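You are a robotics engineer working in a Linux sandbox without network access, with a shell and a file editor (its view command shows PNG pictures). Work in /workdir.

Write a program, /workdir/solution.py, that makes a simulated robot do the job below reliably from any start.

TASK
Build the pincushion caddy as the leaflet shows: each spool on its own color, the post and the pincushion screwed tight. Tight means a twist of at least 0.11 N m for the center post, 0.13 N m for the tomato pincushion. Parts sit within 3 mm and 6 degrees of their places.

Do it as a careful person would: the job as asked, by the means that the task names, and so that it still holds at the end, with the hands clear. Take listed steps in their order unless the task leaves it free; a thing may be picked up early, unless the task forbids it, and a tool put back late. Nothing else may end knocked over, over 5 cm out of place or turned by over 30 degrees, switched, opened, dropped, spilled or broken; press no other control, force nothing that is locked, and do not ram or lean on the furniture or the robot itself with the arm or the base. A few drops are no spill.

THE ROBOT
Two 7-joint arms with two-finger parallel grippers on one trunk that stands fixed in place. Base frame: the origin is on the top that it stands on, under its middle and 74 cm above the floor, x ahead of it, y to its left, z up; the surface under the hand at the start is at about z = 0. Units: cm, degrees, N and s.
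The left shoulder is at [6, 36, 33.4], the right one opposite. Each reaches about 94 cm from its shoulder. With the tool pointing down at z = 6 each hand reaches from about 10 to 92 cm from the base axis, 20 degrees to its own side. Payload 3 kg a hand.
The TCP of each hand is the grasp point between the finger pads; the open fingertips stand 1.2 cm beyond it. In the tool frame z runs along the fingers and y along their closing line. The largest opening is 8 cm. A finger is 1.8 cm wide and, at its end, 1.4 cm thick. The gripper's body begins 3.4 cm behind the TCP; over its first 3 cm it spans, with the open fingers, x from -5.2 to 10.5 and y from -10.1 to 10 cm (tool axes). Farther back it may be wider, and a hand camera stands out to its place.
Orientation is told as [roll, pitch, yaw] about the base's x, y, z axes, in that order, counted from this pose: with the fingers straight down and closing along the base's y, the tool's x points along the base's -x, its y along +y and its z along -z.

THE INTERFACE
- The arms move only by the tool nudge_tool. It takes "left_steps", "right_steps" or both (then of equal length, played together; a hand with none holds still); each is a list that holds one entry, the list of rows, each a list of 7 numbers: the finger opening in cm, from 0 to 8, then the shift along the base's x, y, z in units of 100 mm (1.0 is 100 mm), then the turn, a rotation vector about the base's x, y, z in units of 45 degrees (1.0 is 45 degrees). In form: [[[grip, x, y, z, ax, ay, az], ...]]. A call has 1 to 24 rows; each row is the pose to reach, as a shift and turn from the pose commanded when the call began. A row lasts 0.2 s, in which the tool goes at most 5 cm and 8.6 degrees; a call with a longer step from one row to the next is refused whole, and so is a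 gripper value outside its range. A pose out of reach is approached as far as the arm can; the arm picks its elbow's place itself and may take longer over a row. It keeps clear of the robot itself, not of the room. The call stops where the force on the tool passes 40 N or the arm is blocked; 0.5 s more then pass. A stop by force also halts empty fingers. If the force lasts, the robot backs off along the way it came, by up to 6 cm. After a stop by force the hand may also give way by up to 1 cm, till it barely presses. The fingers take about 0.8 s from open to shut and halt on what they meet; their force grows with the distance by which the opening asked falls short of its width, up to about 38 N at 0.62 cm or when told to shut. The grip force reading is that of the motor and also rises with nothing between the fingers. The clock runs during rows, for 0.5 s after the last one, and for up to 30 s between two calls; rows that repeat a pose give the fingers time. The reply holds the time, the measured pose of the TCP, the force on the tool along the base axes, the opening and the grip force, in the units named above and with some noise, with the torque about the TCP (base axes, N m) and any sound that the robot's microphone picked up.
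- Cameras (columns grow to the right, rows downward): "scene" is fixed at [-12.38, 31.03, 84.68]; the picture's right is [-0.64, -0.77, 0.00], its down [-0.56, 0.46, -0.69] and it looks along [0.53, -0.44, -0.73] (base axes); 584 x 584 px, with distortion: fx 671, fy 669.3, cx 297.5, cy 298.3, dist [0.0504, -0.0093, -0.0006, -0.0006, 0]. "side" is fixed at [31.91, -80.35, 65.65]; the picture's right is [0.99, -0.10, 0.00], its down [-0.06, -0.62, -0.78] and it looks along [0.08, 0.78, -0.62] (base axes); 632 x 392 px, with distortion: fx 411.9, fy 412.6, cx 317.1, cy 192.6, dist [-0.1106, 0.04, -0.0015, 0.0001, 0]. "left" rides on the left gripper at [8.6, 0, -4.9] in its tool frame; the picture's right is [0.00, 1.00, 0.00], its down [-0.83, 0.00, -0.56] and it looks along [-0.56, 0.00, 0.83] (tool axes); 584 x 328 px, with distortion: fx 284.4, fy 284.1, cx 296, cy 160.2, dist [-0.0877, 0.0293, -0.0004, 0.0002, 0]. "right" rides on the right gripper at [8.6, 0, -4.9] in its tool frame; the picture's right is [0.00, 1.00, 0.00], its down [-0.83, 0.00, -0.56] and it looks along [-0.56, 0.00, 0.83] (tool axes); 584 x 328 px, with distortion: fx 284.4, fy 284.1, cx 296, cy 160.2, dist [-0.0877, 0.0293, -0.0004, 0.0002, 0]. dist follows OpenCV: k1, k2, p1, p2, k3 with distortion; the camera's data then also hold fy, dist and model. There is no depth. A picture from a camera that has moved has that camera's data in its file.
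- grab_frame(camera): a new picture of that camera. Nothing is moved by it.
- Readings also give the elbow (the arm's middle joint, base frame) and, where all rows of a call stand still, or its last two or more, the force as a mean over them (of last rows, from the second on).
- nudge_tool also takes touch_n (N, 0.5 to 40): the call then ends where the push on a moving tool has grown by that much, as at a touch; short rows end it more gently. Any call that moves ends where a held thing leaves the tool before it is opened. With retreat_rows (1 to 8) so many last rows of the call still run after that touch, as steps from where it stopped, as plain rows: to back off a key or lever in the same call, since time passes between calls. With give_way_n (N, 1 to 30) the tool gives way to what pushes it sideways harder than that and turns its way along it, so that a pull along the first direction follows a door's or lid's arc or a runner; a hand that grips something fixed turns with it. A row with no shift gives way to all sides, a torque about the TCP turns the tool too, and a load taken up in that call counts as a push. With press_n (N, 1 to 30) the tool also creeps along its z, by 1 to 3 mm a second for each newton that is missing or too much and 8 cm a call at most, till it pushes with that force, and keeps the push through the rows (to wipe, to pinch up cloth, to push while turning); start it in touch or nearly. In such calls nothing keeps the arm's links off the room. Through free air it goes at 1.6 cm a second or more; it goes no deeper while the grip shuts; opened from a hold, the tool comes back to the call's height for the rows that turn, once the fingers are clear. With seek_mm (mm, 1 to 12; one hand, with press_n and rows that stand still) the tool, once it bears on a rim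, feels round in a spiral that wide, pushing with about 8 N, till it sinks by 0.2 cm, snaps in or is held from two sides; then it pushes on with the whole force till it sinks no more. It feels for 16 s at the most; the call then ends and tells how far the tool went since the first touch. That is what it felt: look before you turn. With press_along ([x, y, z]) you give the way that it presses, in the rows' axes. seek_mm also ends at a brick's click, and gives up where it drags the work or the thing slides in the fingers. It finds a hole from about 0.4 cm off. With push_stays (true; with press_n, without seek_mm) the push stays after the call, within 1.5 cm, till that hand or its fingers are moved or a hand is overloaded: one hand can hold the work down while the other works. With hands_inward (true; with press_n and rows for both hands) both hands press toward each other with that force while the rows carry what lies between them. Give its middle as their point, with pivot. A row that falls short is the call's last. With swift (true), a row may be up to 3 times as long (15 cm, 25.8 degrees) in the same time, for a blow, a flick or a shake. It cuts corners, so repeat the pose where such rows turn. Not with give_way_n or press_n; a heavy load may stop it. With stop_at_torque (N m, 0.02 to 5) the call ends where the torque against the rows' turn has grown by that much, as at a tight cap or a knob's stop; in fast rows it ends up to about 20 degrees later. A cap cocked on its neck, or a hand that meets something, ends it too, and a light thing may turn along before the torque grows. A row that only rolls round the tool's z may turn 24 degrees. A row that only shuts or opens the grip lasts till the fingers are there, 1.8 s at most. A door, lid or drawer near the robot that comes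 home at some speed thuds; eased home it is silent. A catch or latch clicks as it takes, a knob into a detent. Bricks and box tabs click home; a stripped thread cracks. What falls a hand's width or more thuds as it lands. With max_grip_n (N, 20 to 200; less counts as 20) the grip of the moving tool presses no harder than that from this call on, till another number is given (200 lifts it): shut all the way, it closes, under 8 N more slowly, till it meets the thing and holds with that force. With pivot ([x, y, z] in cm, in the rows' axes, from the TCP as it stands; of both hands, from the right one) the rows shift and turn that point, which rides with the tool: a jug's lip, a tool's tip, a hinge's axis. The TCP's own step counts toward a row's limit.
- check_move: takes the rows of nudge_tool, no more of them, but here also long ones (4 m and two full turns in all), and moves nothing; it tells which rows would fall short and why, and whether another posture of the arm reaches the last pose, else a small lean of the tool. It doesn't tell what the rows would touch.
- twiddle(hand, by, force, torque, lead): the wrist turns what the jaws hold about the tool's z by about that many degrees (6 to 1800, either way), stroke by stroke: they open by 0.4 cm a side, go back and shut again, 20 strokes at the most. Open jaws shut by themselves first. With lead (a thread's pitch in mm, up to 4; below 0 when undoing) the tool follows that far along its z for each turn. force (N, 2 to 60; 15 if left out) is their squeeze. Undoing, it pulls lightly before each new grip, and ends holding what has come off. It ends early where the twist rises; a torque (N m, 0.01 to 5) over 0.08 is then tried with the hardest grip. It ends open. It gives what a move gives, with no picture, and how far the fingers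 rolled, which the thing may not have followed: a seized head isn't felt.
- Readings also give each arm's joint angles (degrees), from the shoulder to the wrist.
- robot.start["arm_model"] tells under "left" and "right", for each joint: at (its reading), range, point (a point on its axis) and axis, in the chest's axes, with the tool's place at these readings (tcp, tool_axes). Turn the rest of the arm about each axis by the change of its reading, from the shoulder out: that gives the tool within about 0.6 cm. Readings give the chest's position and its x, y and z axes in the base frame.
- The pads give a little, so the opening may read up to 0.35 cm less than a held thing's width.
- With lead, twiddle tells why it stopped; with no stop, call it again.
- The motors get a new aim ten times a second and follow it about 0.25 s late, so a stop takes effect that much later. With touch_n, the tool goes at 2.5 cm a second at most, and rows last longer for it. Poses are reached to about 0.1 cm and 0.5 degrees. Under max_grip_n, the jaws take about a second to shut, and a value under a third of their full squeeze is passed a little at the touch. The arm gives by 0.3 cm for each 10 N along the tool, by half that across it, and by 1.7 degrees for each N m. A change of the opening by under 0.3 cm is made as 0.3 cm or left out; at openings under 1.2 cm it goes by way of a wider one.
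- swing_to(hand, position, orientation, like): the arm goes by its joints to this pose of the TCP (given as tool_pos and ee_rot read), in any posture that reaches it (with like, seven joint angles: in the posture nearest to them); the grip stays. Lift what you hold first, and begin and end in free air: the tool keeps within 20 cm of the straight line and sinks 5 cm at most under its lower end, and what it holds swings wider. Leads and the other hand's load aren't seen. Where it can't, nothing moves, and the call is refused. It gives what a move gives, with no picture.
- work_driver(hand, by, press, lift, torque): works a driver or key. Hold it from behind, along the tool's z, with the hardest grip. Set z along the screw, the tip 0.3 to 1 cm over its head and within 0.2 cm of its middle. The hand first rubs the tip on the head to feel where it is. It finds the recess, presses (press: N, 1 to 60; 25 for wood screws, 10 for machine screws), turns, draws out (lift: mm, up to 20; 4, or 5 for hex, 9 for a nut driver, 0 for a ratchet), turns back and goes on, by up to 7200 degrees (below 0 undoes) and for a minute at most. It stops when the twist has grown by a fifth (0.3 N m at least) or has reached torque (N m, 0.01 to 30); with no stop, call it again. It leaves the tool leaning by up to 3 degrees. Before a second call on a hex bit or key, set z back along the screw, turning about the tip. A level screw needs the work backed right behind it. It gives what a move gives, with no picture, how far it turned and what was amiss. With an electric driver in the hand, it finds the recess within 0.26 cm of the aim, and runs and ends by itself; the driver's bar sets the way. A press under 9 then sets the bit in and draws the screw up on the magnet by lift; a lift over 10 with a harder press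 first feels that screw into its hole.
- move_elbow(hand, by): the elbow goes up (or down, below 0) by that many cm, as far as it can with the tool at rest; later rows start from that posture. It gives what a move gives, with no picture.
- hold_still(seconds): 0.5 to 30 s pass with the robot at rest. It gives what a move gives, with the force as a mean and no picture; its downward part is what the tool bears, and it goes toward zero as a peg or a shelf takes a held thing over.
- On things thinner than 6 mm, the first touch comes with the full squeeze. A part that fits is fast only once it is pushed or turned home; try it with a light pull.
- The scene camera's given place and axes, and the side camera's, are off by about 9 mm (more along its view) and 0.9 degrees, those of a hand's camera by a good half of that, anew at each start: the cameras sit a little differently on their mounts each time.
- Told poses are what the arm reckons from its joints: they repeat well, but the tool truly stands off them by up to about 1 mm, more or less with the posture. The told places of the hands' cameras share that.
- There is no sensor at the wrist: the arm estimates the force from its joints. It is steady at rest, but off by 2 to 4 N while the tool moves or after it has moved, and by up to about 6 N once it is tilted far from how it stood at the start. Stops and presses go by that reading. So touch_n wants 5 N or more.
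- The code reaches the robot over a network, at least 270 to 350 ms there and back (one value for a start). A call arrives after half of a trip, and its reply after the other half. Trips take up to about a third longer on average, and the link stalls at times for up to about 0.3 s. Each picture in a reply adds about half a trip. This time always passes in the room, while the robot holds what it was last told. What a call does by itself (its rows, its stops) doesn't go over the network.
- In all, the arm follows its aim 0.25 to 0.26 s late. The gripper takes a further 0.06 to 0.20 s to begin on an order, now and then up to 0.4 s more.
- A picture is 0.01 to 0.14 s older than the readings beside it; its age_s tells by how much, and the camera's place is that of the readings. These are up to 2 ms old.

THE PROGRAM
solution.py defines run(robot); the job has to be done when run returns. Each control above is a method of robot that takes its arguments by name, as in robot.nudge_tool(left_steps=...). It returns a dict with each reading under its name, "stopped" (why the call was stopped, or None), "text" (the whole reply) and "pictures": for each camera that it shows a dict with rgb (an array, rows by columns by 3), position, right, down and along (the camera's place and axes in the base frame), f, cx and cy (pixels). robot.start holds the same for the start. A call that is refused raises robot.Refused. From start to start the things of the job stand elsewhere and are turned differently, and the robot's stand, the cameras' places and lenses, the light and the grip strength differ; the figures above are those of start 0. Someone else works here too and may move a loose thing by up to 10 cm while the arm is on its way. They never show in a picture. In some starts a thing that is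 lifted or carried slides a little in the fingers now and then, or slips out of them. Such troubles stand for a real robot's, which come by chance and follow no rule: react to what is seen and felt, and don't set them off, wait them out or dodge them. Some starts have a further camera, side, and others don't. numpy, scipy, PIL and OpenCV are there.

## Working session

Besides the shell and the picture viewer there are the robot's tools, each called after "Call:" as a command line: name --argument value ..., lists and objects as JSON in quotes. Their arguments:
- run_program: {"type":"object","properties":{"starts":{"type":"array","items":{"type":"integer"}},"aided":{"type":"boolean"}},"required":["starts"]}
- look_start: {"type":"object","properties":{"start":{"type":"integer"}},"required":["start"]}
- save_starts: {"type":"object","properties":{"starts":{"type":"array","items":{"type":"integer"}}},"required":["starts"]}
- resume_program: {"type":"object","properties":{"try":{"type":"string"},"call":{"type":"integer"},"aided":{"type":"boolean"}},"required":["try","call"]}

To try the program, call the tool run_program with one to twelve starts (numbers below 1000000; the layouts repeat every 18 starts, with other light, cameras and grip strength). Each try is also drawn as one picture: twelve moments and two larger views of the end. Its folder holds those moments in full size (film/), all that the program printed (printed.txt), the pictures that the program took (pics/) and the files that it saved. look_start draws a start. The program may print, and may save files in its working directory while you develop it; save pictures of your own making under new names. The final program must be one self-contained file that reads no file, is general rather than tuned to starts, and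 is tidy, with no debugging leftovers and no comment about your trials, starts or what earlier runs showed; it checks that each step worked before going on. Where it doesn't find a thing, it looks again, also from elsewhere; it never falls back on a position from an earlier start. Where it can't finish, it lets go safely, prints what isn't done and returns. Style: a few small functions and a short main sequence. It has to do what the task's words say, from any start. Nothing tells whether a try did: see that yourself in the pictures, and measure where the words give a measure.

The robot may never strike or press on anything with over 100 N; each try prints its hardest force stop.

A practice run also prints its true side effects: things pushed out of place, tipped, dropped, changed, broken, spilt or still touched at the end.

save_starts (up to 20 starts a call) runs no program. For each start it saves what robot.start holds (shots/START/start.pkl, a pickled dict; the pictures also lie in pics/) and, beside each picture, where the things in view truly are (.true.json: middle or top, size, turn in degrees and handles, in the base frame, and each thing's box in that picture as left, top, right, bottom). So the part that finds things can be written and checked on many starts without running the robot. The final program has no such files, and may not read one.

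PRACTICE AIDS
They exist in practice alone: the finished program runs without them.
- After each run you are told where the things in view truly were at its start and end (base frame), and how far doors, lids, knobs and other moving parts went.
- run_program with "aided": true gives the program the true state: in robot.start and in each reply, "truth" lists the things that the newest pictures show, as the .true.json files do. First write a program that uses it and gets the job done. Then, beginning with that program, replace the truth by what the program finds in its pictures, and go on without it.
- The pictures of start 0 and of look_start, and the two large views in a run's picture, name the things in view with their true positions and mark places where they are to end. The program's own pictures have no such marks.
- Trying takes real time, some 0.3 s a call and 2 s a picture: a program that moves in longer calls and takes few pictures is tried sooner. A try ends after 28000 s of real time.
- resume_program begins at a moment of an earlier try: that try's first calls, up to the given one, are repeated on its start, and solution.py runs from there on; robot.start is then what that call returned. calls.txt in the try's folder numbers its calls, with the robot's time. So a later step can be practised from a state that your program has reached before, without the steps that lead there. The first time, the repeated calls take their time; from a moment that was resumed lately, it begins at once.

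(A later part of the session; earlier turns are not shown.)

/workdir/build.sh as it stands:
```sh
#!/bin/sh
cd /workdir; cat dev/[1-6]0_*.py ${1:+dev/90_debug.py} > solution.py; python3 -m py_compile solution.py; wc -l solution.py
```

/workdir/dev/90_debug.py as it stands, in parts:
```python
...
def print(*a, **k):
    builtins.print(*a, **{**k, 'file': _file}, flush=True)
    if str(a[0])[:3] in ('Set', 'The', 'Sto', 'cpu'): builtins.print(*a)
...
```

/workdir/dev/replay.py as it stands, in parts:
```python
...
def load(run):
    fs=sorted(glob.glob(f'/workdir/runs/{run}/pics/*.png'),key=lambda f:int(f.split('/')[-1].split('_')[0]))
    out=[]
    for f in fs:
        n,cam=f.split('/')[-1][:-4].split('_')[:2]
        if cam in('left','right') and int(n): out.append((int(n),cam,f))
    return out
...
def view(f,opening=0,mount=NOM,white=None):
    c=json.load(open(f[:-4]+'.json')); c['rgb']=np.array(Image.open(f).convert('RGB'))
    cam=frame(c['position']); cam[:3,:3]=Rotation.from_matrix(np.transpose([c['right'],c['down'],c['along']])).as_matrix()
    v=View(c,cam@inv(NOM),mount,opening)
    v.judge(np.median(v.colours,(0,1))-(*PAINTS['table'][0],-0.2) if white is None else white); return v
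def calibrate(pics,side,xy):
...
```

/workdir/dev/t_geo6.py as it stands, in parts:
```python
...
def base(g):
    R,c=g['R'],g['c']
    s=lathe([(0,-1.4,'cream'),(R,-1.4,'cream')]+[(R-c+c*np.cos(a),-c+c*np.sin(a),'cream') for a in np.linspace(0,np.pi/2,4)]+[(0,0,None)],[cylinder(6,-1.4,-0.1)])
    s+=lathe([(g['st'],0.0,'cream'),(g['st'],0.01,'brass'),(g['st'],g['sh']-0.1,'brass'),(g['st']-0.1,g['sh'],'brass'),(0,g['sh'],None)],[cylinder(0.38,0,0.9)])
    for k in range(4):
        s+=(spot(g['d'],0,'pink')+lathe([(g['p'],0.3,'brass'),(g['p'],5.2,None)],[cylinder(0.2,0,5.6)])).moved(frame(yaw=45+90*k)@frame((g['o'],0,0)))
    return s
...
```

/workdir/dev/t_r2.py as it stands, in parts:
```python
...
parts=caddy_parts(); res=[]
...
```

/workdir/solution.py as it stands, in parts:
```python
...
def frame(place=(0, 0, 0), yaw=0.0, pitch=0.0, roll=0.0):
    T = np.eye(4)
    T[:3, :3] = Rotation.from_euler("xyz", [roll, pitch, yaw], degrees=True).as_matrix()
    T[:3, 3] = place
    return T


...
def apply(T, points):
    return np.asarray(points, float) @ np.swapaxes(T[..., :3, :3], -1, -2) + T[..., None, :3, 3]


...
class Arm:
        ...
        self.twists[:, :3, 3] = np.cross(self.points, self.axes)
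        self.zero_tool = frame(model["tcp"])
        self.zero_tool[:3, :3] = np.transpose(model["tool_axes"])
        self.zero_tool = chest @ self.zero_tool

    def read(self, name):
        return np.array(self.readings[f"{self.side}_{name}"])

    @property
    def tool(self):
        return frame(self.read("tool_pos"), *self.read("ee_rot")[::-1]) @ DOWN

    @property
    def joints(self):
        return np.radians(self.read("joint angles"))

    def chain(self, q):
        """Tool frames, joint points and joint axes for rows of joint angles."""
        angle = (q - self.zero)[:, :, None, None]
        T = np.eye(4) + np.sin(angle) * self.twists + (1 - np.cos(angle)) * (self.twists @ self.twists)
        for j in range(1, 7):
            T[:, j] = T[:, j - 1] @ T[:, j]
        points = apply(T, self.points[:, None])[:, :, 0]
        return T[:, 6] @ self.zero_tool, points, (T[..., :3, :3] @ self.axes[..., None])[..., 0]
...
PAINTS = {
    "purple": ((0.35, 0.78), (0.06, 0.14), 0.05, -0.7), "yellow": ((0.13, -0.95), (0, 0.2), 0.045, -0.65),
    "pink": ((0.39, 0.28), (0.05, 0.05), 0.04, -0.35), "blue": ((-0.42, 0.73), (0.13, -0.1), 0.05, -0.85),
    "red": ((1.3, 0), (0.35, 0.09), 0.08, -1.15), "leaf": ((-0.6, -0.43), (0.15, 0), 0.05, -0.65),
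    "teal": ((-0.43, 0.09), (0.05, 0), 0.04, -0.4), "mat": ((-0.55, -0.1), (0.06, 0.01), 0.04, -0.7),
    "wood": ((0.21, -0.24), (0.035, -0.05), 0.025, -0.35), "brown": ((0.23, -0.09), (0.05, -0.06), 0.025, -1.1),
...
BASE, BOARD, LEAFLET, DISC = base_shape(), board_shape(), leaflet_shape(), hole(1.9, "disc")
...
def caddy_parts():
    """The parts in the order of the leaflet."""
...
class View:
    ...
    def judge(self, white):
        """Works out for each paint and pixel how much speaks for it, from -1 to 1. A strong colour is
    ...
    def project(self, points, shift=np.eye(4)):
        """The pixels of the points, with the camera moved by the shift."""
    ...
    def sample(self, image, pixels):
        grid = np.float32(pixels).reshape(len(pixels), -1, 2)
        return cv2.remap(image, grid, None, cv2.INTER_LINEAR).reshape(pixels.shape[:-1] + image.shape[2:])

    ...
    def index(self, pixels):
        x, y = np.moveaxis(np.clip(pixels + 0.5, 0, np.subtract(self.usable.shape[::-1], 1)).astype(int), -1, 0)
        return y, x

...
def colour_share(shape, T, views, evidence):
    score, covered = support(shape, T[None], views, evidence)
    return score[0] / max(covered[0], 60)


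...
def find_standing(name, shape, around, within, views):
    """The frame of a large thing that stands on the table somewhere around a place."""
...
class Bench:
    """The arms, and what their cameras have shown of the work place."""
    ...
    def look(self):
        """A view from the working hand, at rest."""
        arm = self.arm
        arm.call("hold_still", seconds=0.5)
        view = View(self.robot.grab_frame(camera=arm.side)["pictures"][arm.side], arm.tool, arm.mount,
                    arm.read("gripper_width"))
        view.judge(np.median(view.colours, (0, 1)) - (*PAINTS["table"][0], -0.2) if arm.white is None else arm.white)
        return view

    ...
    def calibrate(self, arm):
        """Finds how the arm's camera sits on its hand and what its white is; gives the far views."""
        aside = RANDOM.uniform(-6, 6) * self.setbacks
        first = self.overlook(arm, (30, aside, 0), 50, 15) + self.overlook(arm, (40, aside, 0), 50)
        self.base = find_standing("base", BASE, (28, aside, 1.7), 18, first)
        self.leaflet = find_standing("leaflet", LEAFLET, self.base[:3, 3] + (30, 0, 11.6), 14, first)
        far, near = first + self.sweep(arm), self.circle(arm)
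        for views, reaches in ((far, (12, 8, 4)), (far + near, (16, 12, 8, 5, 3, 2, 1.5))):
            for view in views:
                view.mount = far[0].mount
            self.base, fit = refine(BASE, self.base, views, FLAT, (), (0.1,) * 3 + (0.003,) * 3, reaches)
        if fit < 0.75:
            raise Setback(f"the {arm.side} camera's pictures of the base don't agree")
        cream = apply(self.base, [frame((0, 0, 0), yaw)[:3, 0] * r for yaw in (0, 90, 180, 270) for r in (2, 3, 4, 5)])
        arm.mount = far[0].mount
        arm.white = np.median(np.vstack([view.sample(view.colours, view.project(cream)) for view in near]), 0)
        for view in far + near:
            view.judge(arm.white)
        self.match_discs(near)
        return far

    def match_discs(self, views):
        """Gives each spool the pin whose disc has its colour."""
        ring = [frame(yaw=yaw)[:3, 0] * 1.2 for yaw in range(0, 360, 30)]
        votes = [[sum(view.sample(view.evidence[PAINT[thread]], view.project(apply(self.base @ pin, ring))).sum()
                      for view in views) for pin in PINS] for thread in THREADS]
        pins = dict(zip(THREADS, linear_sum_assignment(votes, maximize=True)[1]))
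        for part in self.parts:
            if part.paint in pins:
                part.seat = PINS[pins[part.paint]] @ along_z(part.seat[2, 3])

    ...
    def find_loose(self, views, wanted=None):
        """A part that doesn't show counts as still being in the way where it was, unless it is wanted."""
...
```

```bash
cd /workdir; export OMP_NUM_THREADS=1 OPENBLAS_NUM_THREADS=1; python3 - <<'EOF'
import sys; sys.path.insert(0,'dev'); from ed import *
sub(V,'''    @property
    def camera(self):
''','''    @property
    def table_white(self):
        """The camera's white, as told by the table that fills most of a far view."""
        return np.median(self.colours, (0, 1)) - (*PAINTS["table"][0], -0.2)

    @property
    def camera(self):
''')
sub(B,'''        view.judge(np.median(view.colours, (0, 1)) - (*PAINTS["table"][0], -0.2) if arm.white is None else arm.white)
''','''        view.judge(view.table_white if arm.white is None else arm.white)
''')
sub(B,'''        cream = apply(self.base, [frame((0, 0, 0), yaw)[:3, 0] * r for yaw in (0, 90, 180, 270) for r in (2, 3, 4, 5)])
        arm.mount = far[0].mount
        arm.white = np.median(np.vstack([view.sample(view.colours, view.project(cream)) for view in near]), 0)
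''','''        arm.mount, arm.white = far[0].mount, self.white_of(far, near)
''')
sub(B,'''    def match_discs(self, views):
''','''    def white_of(self, far, near):
        """The camera's white is the cream of the base or, where that glares, what the table tells."""
        cream = apply(self.base, [frame(yaw=yaw)[:3, 0] * r for yaw in (0, 90, 180, 270) for r in (2, 3, 4, 5)])
        if np.mean([view.glare[view.index(view.project(cream))] for view in near]) > 0.1:
            return np.median([view.table_white for view in far], 0)
        return np.median(np.vstack([view.sample(view.colours, view.project(cream)) for view in near]), 0)

    def match_discs(self, views):
''')
EOF
./build.sh; awk 'length>120' solution.py; cp solution.py dev/solution_050.py
cat > dev/t_w2.py <<'EOF'
import sys,pickle; sys.path.insert(0,'/workdir/dev')
from replay import *
class Rb: start=pickle.load(open('/workdir/shots/164/start.pkl','rb'))
CASES=[('049_start178','left',(27,1),slice(0,9)),('049_start178','right',(27,1),slice(0,9)),('041_start146','left',(27,6),slice(0,9)),('041_start146','right',(27,6),slice(0,9)),('042_start155','left',(22,1),slice(0,9)),('042_start155','right',(22,1),slice(0,9))]
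for run,side,xy,sl in CASES[int(sys.argv[1])::2]:
    pics=load(run); base,mount,old,fit=calibrate(pics,side,xy)
    vs=[view(f,0,mount) for f in [f for n,c,f in pics if c==side][sl]]; far,near=vs[:5],vs[5:]
    b=Bench(Rb); b.base=base; new=b.white_of(far,near)
    for name,w in (('old',old),('new',new)):
        for v in vs: v.judge(w)
        b.parts=caddy_parts(); b.match_discs(near); out=f'{run} {side} {name} '+''.join(str(int(np.degrees(np.arctan2(*(b.base@p.seat-b.base)[1::-1,3]))//90%4)) for p in b.parts[1:5])
        ev=[v.evidence*v.usable for v in far]
        try:
            b.leaflet=find_standing('leaflet',LEAFLET,base[:3,3]+(30,0,11.6),14,far)
        except Setback: out+=' LEAFLET MISSED'; b.leaflet=frame((54.6,-4.1,13.3),3)
        out+=f' leaflet {b.leaflet[:2,3]} share {colour_share(LEAFLET,b.leaflet,far,ev):.2f}'
        try:
            b.boards=[find_standing('board',BOARD,b.base[:3,3]+(0,y,-0.7),12,far) for y in (-20,20)]
            out+=' boards '+' '.join(f'{T[:2,3]}/{colour_share(BOARD,T,far,ev):.2f}' for T in b.boards)
        except Setback: out+=' BOARD MISSED'
        b.find_loose(far); out+='\n     '
        for p in b.parts: out+=f'{p.name[:4]} '+('NONE ' if p.T is None else f'{p.T[:3,3].round(1)}/{colour_share(p.shape,p.T,far,ev):.2f} ')
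        print(out,flush=True)
EOF
(timeout 560 python3 dev/t_w2.py 0 > /tmp/w0.txt 2>&1 & timeout 560 python3 dev/t_w2.py 1 > /tmp/w1.txt 2>&1; wait); cat /tmp/w[01].txt
```

```text
1352 solution.py
049_start178 left old 0321 LEAFLET MISSED leaflet [54.6 -4.1] share -0.32 boards [ 27.02 -18.28]/0.32 [27.16 20.95]/0.41
     cent NONE purp [21.5  8.   1.8]/0.78 yell [37.1 20.4  3.2]/0.54 pink [42.1 26.   1.5]/0.80 blue [21.7 27.7  3.3]/0.80 peta [ 32.1 -17.9   2.3]/0.99 pinc [ 26.8 -26.4   3.1]/0.65 
049_start178 left new 0321 leaflet [54.44 -3.49] share 0.58 boards [ 27.02 -18.28]/0.63 [27.16 20.95]/0.70
     cent [ 17.4 -15.4   4.2]/0.61 purp [21.5  8.   1.8]/0.75 yell [37.1 20.4  3.2]/0.68 pink [42.1 26.   1.5]/0.85 blue [21.7 27.7  3.3]/0.78 peta [ 32.1 -17.9   2.3]/0.99 pinc [ 26.8 -26.4   3.1]/0.62 
041_start146 left old 0321 leaflet [53.06 10.04] share 0.52 boards [ 26.99 -13.53]/0.70 [26.96 25.41]/0.68
     cent [ 34.8 -20.1   4.2]/0.72 purp [19.6 21.3  3.2]/0.80 yell [10.8 20.   1.7]/0.75 pink [33.3 24.1  3.3]/0.77 blue [36.4 31.   3.3]/0.78 peta [ 32.  -13.1   2.4]/0.99 pinc [ 16.1 -14.3   3.1]/0.58 
041_start146 left new 0321 leaflet [53.2  11.13] share 0.48 boards [ 26.99 -13.53]/0.61 [26.96 25.41]/0.34
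     cent [ 34.8 -20.1   4.2]/0.72 purp [19.6 21.3  3.2]/0.71 yell [10.8 20.   1.7]/0.75 pink [33.3 24.1  3.3]/0.80 blue [36.4 31.   3.3]/0.76 peta [ 32.  -13.1   2.4]/0.99 pinc [ 16.1 -14.3   3.1]/0.50 
042_start155 left old 0321 leaflet [49.12  4.68] share 0.60 boards [ 21.97 -18.37]/0.78 [22.01 20.57]/0.85
     cent [ 38.  -23.7   1.6]/0.80 purp [18.7 33.9  1.5]/0.81 yell [32.6 19.4  3.2]/0.40 pink [33.5 29.3  3.3]/0.71 blue [25.1 28.1  3.2]/0.77 peta [ 27.  -18.    2.4]/1.00 pinc [ 12.  -17.9   3.1]/0.65 
042_start155 left new 0321 leaflet [49.23  3.76] share 0.43 boards [ 21.97 -18.37]/0.69 [22.01 20.57]/0.35
     cent [ 38.2 -24.2   1.1]/0.81 purp [18.7 33.9  1.5]/0.79 yell [32.6 19.4  3.2]/0.47 pink [33.5 29.3  3.3]/0.74 blue [25.1 28.1  3.2]/0.74 peta [ 27.  -18.    2.4]/0.99 pinc [ 12.  -17.9   3.1]/0.53 
049_start178 right old 0321 leaflet [54.34 -3.86] share 0.59 boards [ 26.98 -18.42]/0.74 [27.13 20.82]/0.91
     cent [ 17.4 -15.7   4.2]/0.59 purp [21.4  7.8  1.8]/0.79 yell [37.  20.3  3.3]/0.67 pink [41.6 25.5  1.9]/0.69 blue [21.6 27.6  3.3]/0.84 peta [ 32.  -18.    2.4]/0.99 pinc [ 26.8 -26.6   3.1]/0.70 
049_start178 right new 0321 leaflet [54.46 -5.09] share 0.53 boards [ 26.98 -18.42]/0.61 [27.13 20.82]/0.65
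     cent [ 17.4 -15.7   4.2]/0.53 purp [21.4  7.8  1.8]/0.77 yell [37.  20.3  3.3]/0.68 pink [41.7 25.5  2. ]/0.78 blue [21.6 27.6  3.3]/0.83 peta [ 32.  -18.    2.4]/0.99 pinc [ 26.8 -26.6   3.1]/0.59 
041_start146 right old 0321 leaflet [53.44  9.31] share 0.48 boards [ 26.99 -13.43]/0.67 [26.97 25.51]/0.40
     cent NONE purp [19.7 21.4  3.3]/0.71 yell [10.8 19.8  1.7]/0.76 pink [33.3 24.2  3.3]/0.71 blue [36.4 31.1  3.3]/0.78 peta [ 32.  -13.    2.4]/0.99 pinc [ 16.1 -14.3   3.1]/0.73 
041_start146 right new 0321 leaflet [53.46  9.37] share 0.55 boards [ 26.99 -13.43]/0.53 [26.97 25.51]/0.20
     cent [ 34.8 -20.1   4.2]/0.67 purp [19.7 21.4  3.3]/0.63 yell [10.8 19.8  1.8]/0.70 pink [33.3 24.2  3.3]/0.68 blue [36.4 31.1  3.3]/0.72 peta [ 32.  -13.    2.4]/0.98 pinc [ 16.1 -14.3   3.1]/0.64 
042_start155 right old 0321 leaflet [49.24  3.63] share 0.59 boards [ 21.89 -18.44]/0.75 [21.92 20.48]/0.79
     cent [ 38.2 -24.4   1.1]/0.83 purp [18.7 33.8  1.5]/0.78 yell NONE pink [33.4 29.3  3.3]/0.62 blue [25.  28.   3.3]/0.82 peta [ 26.9 -18.    2.4]/0.98 pinc [ 11.9 -18.1   3.1]/0.63 
042_start155 right new 0321 leaflet [49.3   3.75] share 0.45 boards [ 21.89 -18.45]/0.63 [21.92 20.48]/0.31
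     cent [ 37.6 -24.3   1.5]/0.57 purp [18.7 33.8  1.5]/0.75 yell [32.5 19.3  3.3]/0.16 pink [33.4 29.3  3.3]/0.66 blue [25.  28.   3.3]/0.71 peta [ 26.9 -18.    2.4]/1.00 pinc [ 11.9 -18.1   3.1]/0.46 
```

```bash
cd /workdir; export OMP_NUM_THREADS=1 OPENBLAS_NUM_THREADS=1; python3 - <<'EOF'
import sys; sys.path.insert(0,'dev'); from ed import *
sub(B,'''        """The camera's white is the cream of the base or, where that glares, what the table tells."""
''','''        """The camera's white is the cream of the base. Where that glares, the table counts for half."""
''')
sub(B,'''        if np.mean([view.glare[view.index(view.project(cream))] for view in near]) > 0.1:
            return np.median([view.table_white for view in far], 0)
        return np.median(np.vstack([view.sample(view.colours, view.project(cream)) for view in near]), 0)
''','''        colours = np.vstack([view.sample(view.colours, view.project(cream)) for view in near])
        glare = np.hstack([view.glare[view.index(view.project(cream))] for view in near])
        table = np.median([view.table_white for view in far], 0)
        white = np.median([table, *colours[~glare]], 0)
        return white if glare.mean() < 0.1 else (white + table) / 2
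''')
EOF
./build.sh; awk 'length>120' solution.py; cp solution.py dev/solution_050.py; sed -i "s/(('old',old),('new',new))/(('mid',new),)/" dev/t_w2.py
(timeout 560 python3 dev/t_w2.py 0 > /tmp/w0.txt 2>&1 & timeout 560 python3 dev/t_w2.py 1 > /tmp/w1.txt 2>&1; wait); cat /tmp/w[01].txt
```

```text
1354 solution.py
049_start178 left mid 0321 leaflet [54.22 -3.56] share 0.68 boards [ 27.02 -18.28]/0.72 [27.16 20.95]/0.91
     cent [ 17.4 -15.4   4.2]/0.65 purp [21.5  8.   1.8]/0.73 yell [37.1 20.4  3.2]/0.65 pink [42.  26.   1.6]/0.76 blue [21.7 27.7  3.3]/0.78 peta [ 32.1 -17.9   2.3]/0.99 pinc [ 26.8 -26.4   3.1]/0.60 
041_start146 left mid 0321 leaflet [53.1   9.83] share 0.58 boards [ 26.99 -13.53]/0.68 [26.96 25.41]/0.53
     cent [ 34.8 -20.1   4.2]/0.68 purp [19.6 21.3  3.2]/0.76 yell [10.7 20.   1.5]/0.70 pink [33.3 24.1  3.3]/0.80 blue [36.4 31.   3.3]/0.76 peta [ 32.  -13.1   2.4]/1.00 pinc [ 16.1 -14.4   3.1]/0.57 
042_start155 left mid 0321 leaflet [49.17  4.26] share 0.59 boards [ 21.97 -18.37]/0.73 [22.01 20.57]/0.65
     cent [ 38.3 -24.2   1.2]/0.82 purp [18.7 33.9  1.5]/0.82 yell [32.6 19.4  3.2]/0.40 pink [33.5 29.3  3.3]/0.76 blue [25.1 28.1  3.2]/0.70 peta [ 27.  -18.    2.4]/1.00 pinc [ 12.  -17.9   3.1]/0.59 
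049_start178 right mid 0321 leaflet [54.39 -4.12] share 0.59 boards [ 26.98 -18.43]/0.69 [27.13 20.82]/0.85
     cent [ 17.4 -15.7   4.2]/0.59 purp [21.4  7.8  1.8]/0.80 yell [37.  20.3  3.3]/0.66 pink [41.6 25.5  1.9]/0.68 blue [21.6 27.6  3.3]/0.81 peta [ 32.  -18.    2.4]/0.99 pinc [ 26.8 -26.6   3.1]/0.64 
041_start146 right mid 0321 leaflet [53.28  9.42] share 0.59 boards [ 26.99 -13.43]/0.68 [26.97 25.51]/0.41
     cent [ 34.8 -20.1   4.2]/0.71 purp [19.7 21.4  3.3]/0.72 yell [10.8 20.1  1.5]/0.67 pink [33.3 24.2  3.3]/0.68 blue [36.4 31.1  3.3]/0.80 peta [ 32.  -13.    2.4]/0.99 pinc [ 16.1 -14.3   3.1]/0.72 
042_start155 right mid 0321 leaflet [49.24  3.46] share 0.56 boards [ 21.89 -18.44]/0.74 [21.92 20.48]/0.52
     cent [ 37.3 -24.2   1.8]/0.56 purp [18.7 33.8  1.5]/0.80 yell NONE pink [33.4 29.3  3.3]/0.64 blue [25.  28.   3.3]/0.79 peta [ 26.9 -18.    2.4]/0.99 pinc [ 11.9 -18.1   3.1]/0.54 
```

```bash
cd /workdir; mkdir -p dev/v050; cp dev/[1-6]0_*.py dev/v050/; cmp solution.py dev/solution_050.py && echo clean; python3 -m pyflakes solution.py 2>&1 | head; diff dev/solution_047.py solution.py
```

```text
clean
python3.13: No module named pyflakes
571a572,576
>     def table_white(self):
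>         """The camera's white, as told by the table that fills most of a far view."""
>         return np.median(self.colours, (0, 1)) - (*PAINTS["table"][0], -0.2)
> 
>     @property
800c805
<         view.judge(np.median(view.colours, (0, 1)) - (*PAINTS["table"][0], -0.2) if arm.white is None else arm.white)
---
>         view.judge(view.table_white if arm.white is None else arm.white)
850,852c855
<         cream = apply(self.base, [frame((0, 0, 0), yaw)[:3, 0] * r for yaw in (0, 90, 180, 270) for r in (2, 3, 4, 5)])
<         arm.mount = far[0].mount
<         arm.white = np.median(np.vstack([view.sample(view.colours, view.project(cream)) for view in near]), 0)
---
>         arm.mount, arm.white = far[0].mount, self.white_of(far, near)
856a860,868
> 
>     def white_of(self, far, near):
>         """The camera's white is the cream of the base. Where that glares, the table counts for half."""
>         cream = apply(self.base, [frame(yaw=yaw)[:3, 0] * r for yaw in (0, 90, 180, 270) for r in (2, 3, 4, 5)])
>         colours = np.vstack([view.sample(view.colours, view.project(cream)) for view in near])
>         glare = np.hstack([view.glare[view.index(view.project(cream))] for view in near])
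>         table = np.median([view.table_white for view in far], 0)
>         white = np.median([table, *colours[~glare]], 0)
>         return white if glare.mean() < 0.1 else (white + table) / 2
```

Call:
run_program --starts '[180,181,182,183,191,196]'

```text
start 180: the program ran to its end; ended at 1278 s after 597 calls; force stops 0; side effects: none; picture: runs/050_start180/film.png
truly, at the start (base frame, cm): silk spool middle [39.8, 16.8, 3.2], turned 178.0 degrees; silk spool middle [41.7, 24.4, 3.2], turned -99.0 degrees; silk spool middle [30.9, 8.6, 3.2], turned -116.0 degrees; silk spool middle [23.2, 13.3, 3.2], turned -153.0 degrees; petal plate middle [37.0, -23.0, 2.5], turned -90.0 degrees; center post middle [29.5, -37.6, 1.1], turned 179.0 degrees; tomato pincushion middle [20.2, -15.0, 3.1], turned -123.0 degrees; caddy leaflet middle [60.1, 4.5, 13.3], turned -85.0 degrees; caddy spool board middle [32.0, 15.5, 0.5], turned -90.0 degrees; caddy base middle [32.0, -4.0, 3.8], turned -90.0 degrees; caddy cutting mat middle [32.0, -4.0, 0.2], turned -90.0 degrees; caddy parts board middle [32.0, -23.5, 1.1], turned -90.0 degrees
truly, at the end (base frame, cm): silk spool middle [29.1, -6.7, 3.8], turned 139.0 degrees; silk spool middle [34.8, -1.3, 3.8], turned -133.0 degrees; silk spool middle [34.7, -6.9, 3.8], turned -29.0 degrees; silk spool middle [29.1, -1.1, 3.8], turned -154.0 degrees; petal plate middle [31.9, -4.0, 6.6], turned -91.0 degrees; center post middle [32.0, -4.0, 4.9], turned 95.0 degrees; tomato pincushion middle [32.0, -4.0, 8.9], turned -116.0 degrees
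The center post is tight at 0.22 N m.
Setback: the yellow spool slipped out.
Setback: the pink spool slipped out.
The pincushion is tight at 0.34 N m.
The caddy is built.

start 181: the program ran to its end; ended at 1351 s after 602 calls; force stops 0; side effects: none; picture: runs/050_start181/film.png
truly, at the start (base frame, cm): silk spool middle [38.1, 28.0, 1.4], turned 172.0 degrees; silk spool middle [17.8, 10.2, 3.2], turned 8.0 degrees; silk spool middle [26.8, 16.3, 3.2], turned 94.0 degrees; silk spool middle [19.0, 16.9, 3.2], turned 30.0 degrees; petal plate middle [32.0, -23.0, 2.5], turned -90.0 degrees; center post middle [18.2, -26.8, 2.1], turned -53.0 degrees; tomato pincushion middle [16.7, -23.6, 3.1], turned 99.0 degrees; caddy leaflet middle [55.1, -8.1, 13.3], turned -91.0 degrees; caddy spool board middle [27.0, 15.5, 0.5], turned -90.0 degrees; caddy parts board middle [27.0, -23.5, 1.1], turned -90.0 degrees; caddy base middle [27.0, -4.0, 3.8], turned -90.0 degrees
truly, at the end (base frame, cm): silk spool middle [24.2, -6.7, 3.8], turned 77.0 degrees; silk spool middle [29.8, -1.2, 3.8], turned 3.0 degrees; silk spool middle [29.8, -6.8, 3.8], turned 30.0 degrees; silk spool middle [24.1, -1.1, 3.8], turned 62.0 degrees; petal plate middle [26.9, -4.0, 6.6], turned -92.0 degrees; center post middle [27.0, -4.0, 4.9], turned 105.0 degrees; tomato pincushion middle [27.0, -4.0, 8.9], turned -31.0 degrees
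The center post is tight at 0.21 N m.
The pincushion is tight at 0.28 N m.
The caddy is built.

start 182: the program ran to its end; ended at 1222 s after 555 calls; force stops 0; side effects: none; picture: runs/050_start182/film.png
truly, at the start (base frame, cm): silk spool middle [33.4, 24.2, 3.2], turned -21.0 degrees; silk spool middle [19.7, 21.4, 3.2], turned 56.0 degrees; silk spool middle [10.9, 20.0, 1.4], turned 82.0 degrees; silk spool middle [36.5, 31.1, 3.2], turned 47.0 degrees; petal plate middle [32.0, -13.0, 2.5], turned -90.0 degrees; center post middle [34.8, -20.1, 4.2], turned -29.0 degrees; tomato pincushion middle [16.1, -14.3, 3.1], turned 95.0 degrees; caddy leaflet middle [53.4, 10.0, 13.3], turned -83.0 degrees; caddy spool board middle [27.0, 25.5, 0.5], turned -90.0 degrees; caddy parts board middle [27.0, -13.5, 1.1], turned -90.0 degrees
truly, at the end (base frame, cm): silk spool middle [24.1, 3.2, 3.8], turned 128.0 degrees; silk spool middle [29.9, 8.8, 3.8], turned -57.0 degrees; silk spool middle [29.8, 3.1, 3.8], turned -136.0 degrees; silk spool middle [24.2, 8.9, 3.8], turned -39.0 degrees; petal plate middle [27.0, 6.1, 6.6], turned -91.0 degrees; center post middle [27.0, 6.0, 4.9], turned -23.0 degrees; tomato pincushion middle [27.0, 6.0, 8.9], turned 123.0 degrees
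The center post is tight at 0.21 N m.
Setback: the pink spool isn't where it was.
The pincushion is tight at 0.39 N m.
The caddy is built.

start 183: the program ran to its end; ended at 1338 s after 621 calls; force stops 0; side effects: none; picture: runs/050_start183/film.png
truly, at the start (base frame, cm): silk spool middle [34.2, 17.9, 3.2], turned 76.0 degrees; silk spool middle [16.3, 29.5, 3.2], turned -117.0 degrees; silk spool middle [33.4, 12.0, 3.2], turned 162.0 degrees; silk spool middle [21.8, 20.3, 3.2], turned 121.0 degrees; petal plate middle [27.0, -18.0, 2.5], turned -90.0 degrees; center post middle [17.7, -16.3, 4.2], turned -132.0 degrees; tomato pincushion middle [10.9, -22.5, 3.1], turned -71.0 degrees; caddy leaflet middle [51.3, 2.9, 13.3], turned -89.0 degrees; notebook middle [48.5, -68.0, 0.7], turned -96.0 degrees; caddy spool board middle [22.0, 20.5, 0.5], turned -90.0 degrees
truly, at the end (base frame, cm): silk spool middle [19.1, -1.7, 3.8], turned -16.0 degrees; silk spool middle [24.9, 3.8, 3.8], turned -79.0 degrees; silk spool middle [24.8, -1.8, 3.8], turned -149.0 degrees; silk spool middle [19.2, 4.0, 3.8], turned 53.0 degrees; petal plate middle [22.1, 1.0, 6.6], turned -92.0 degrees; center post middle [22.0, 1.0, 4.9], turned -108.0 degrees; tomato pincushion middle [22.0, 1.0, 8.9], turned -124.0 degrees; notebook middle [48.5, -68.0, 0.7], turned -96.0 degrees
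The center post is tight at 0.22 N m.
Setback: the blue spool slipped out.
The pincushion is tight at 0.31 N m.
The caddy is built.

start 191: the program ran to its end; ended at 2176 s after 986 calls; force stops 0; side effects: none; picture: runs/050_start191/film.png
truly, at the start (base frame, cm): silk spool middle [33.5, 29.3, 3.2], turned -155.0 degrees; silk spool middle [18.7, 33.8, 1.4], turned -10.0 degrees; silk spool middle [32.6, 19.3, 3.2], turned 52.0 degrees; silk spool middle [25.1, 28.0, 3.2], turned 165.0 degrees; petal plate middle [27.0, -18.0, 2.5], turned -90.0 degrees; center post middle [38.4, -24.4, 1.1], turned 89.0 degrees; tomato pincushion middle [12.0, -18.1, 3.1], turned -131.0 degrees; caddy leaflet middle [49.6, 3.9, 13.3], turned -88.0 degrees; caddy parts board middle [22.0, -18.5, 1.1], turned -90.0 degrees
truly, at the end (base frame, cm): silk spool middle [19.2, -1.8, 3.8], turned -139.0 degrees; silk spool middle [25.0, 3.7, 3.8], turned -60.0 degrees; silk spool middle [24.9, -1.9, 3.8], turned 175.0 degrees; silk spool middle [19.3, 3.9, 3.8], turned -131.0 degrees; petal plate middle [22.1, 1.0, 6.6], turned -91.0 degrees; center post middle [22.1, 0.9, 4.9], turned -166.0 degrees; tomato pincushion middle [22.1, 0.9, 8.9], turned -144.0 degrees; notebook middle [48.5, -68.0, 0.7], turned -96.0 degrees
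The center post is tight at 0.22 N m.
Setback: the hand can't get to the purple spool.
Setback: the purple spool isn't where it was.
Setback: the yellow spool slipped out.
Setback: the pink spool slipped out.
Setback: the pink spool slipped out.
Setback: the pink spool slipped out.
The pincushion is tight at 0.25 N m.
The caddy is built.

start 196: the program ran to its end; ended at 2079 s after 920 calls; force stops 0; side effects: none; picture: runs/050_start196/film.png
truly, at the start (base frame, cm): silk spool middle [42.2, 25.8, 1.4], turned 94.0 degrees; silk spool middle [21.5, 7.8, 1.7], turned 176.0 degrees; silk spool middle [37.1, 20.2, 3.2], turned -14.0 degrees; silk spool middle [21.7, 27.6, 3.2], turned -116.0 degrees; petal plate middle [32.0, -18.0, 2.5], turned -90.0 degrees; center post middle [17.4, -15.7, 4.2], turned 21.0 degrees; tomato pincushion middle [26.8, -26.6, 3.1], turned 172.0 degrees; caddy leaflet middle [54.6, -4.1, 13.3], turned -87.0 degrees; caddy parts board middle [27.0, -18.5, 1.1], turned -90.0 degrees; caddy spool board middle [27.2, 20.8, 0.5], turned -92.0 degrees; caddy base middle [27.0, 1.0, 3.8], turned -90.0 degrees; caddy cutting mat middle [27.0, 1.0, 0.2], turned -90.0 degrees
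truly, at the end (base frame, cm): silk spool middle [24.1, -1.8, 3.8], turned -31.0 degrees; silk spool middle [29.8, 3.8, 3.8], turned 17.0 degrees; silk spool middle [29.8, -1.9, 3.8], turned -86.0 degrees; silk spool middle [24.2, 3.9, 3.8], turned -160.0 degrees; petal plate middle [27.0, 1.1, 6.6], turned -91.0 degrees; center post middle [27.0, 1.0, 4.9], turned 61.0 degrees; tomato pincushion middle [27.0, 1.0, 8.9], turned -179.0 degrees
The center post is tight at 0.39 N m.
Setback: the purple spool slipped out.
Setback: the purple spool slipped out.
Setback: the left arm was stopped: stopped (left hand): the held thing left the tool; the commanded pose is now the measured one.
Setback: the left arm was stopped: stopped (left hand): the held thing left the tool; the commanded pose is now the measured one.
Setback: the yellow spool slipped out.
The pincushion is tight at 0.25 N m.
The caddy is built.
```

```bash
cd /workdir; export OMP_NUM_THREADS=1 OPENBLAS_NUM_THREADS=1; python3 dev/ends.py 050_start180,32,-4 050_start181,27,-4 050_start182,27,6 050_start183,22,1 050_start191,22,1 050_start196,27,1
```

```text
(no output)
```

View /workdir/view/a.png

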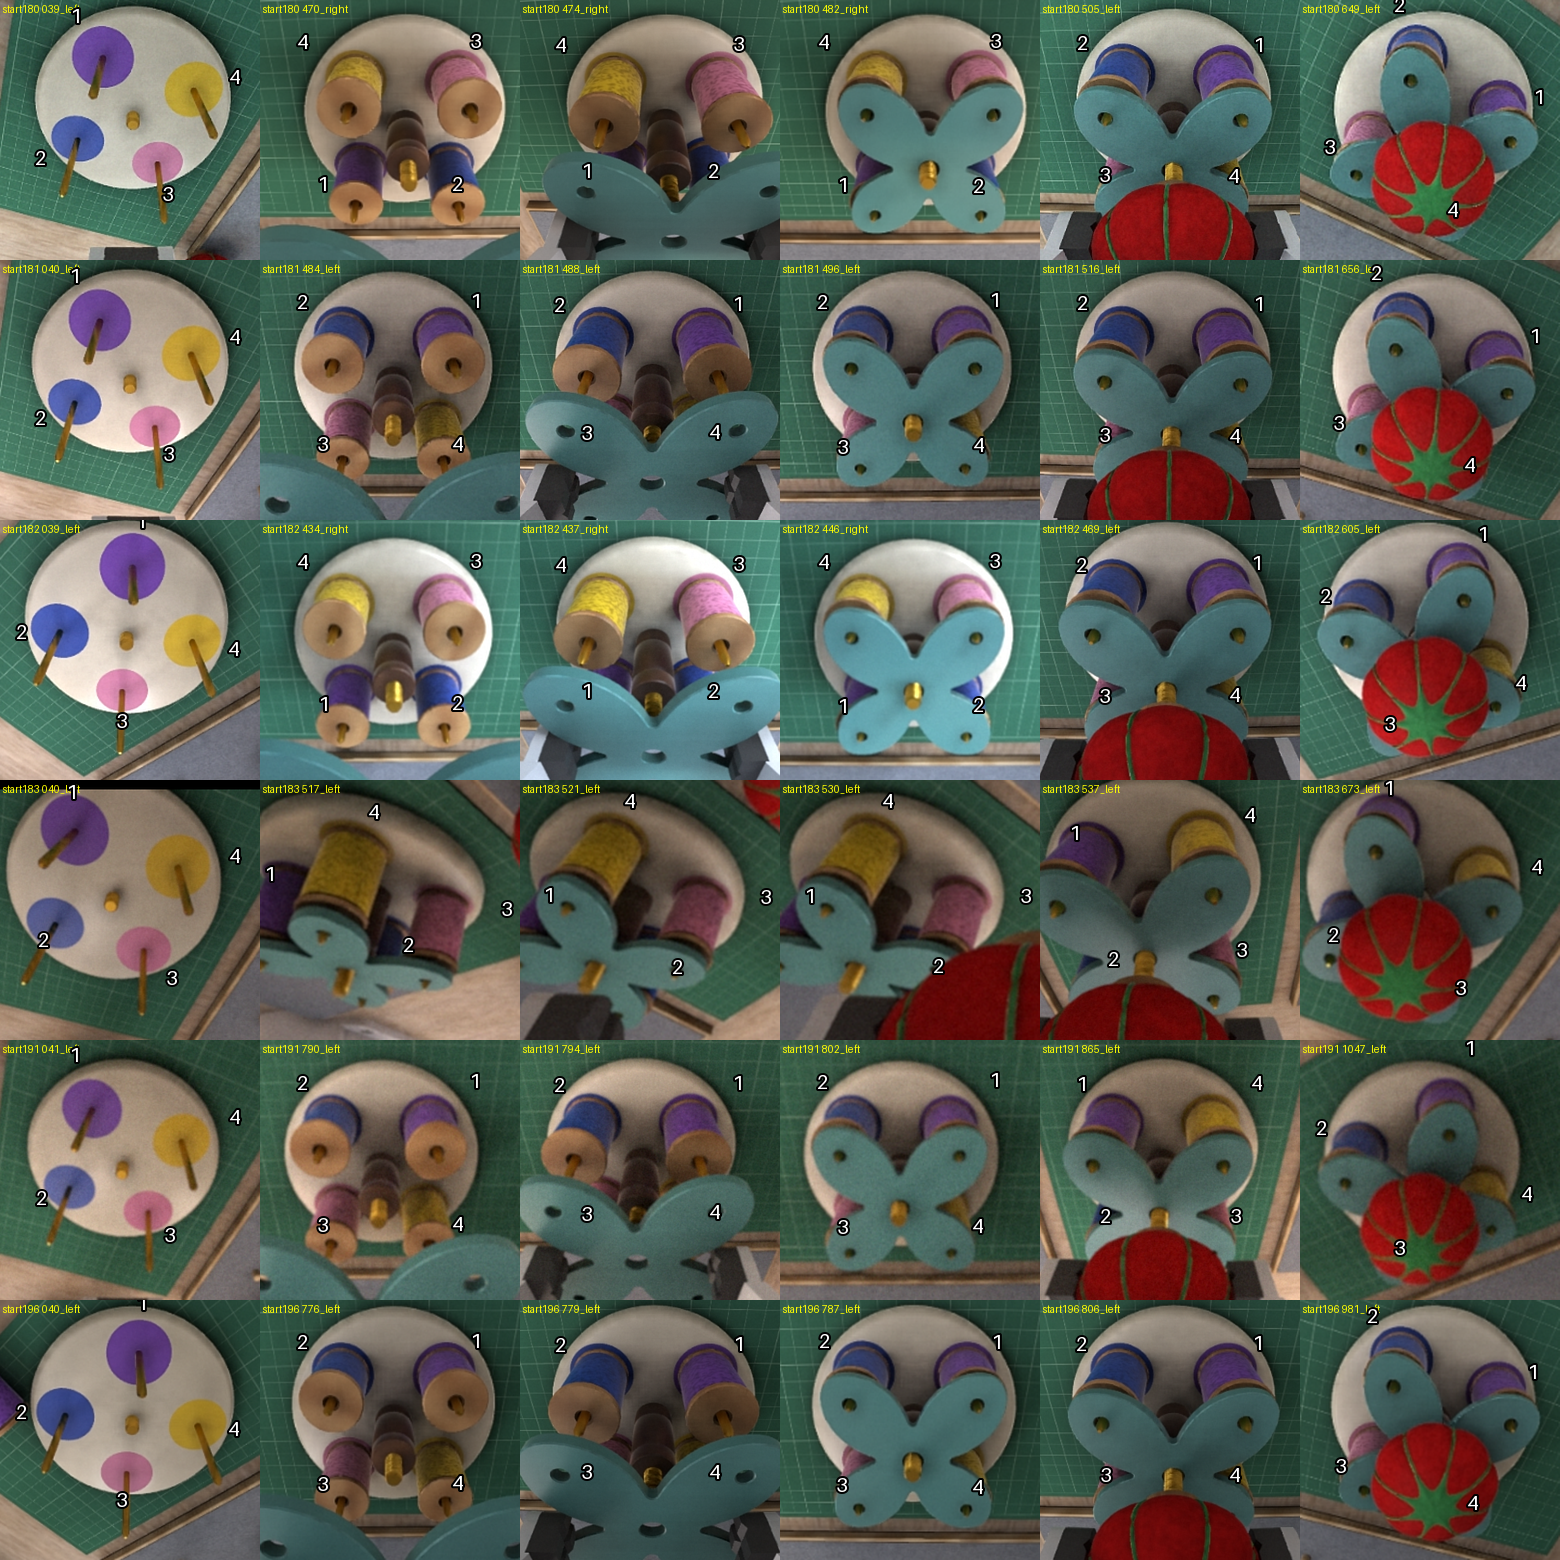

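```bash
cd /workdir; cmp solution.py dev/solution_050.py && echo same; wc -l solution.py; ls
```

```text
same
1354 solution.py
__pycache__
build.sh
dev
pics
runs
shots
solution.py
start0
view
```

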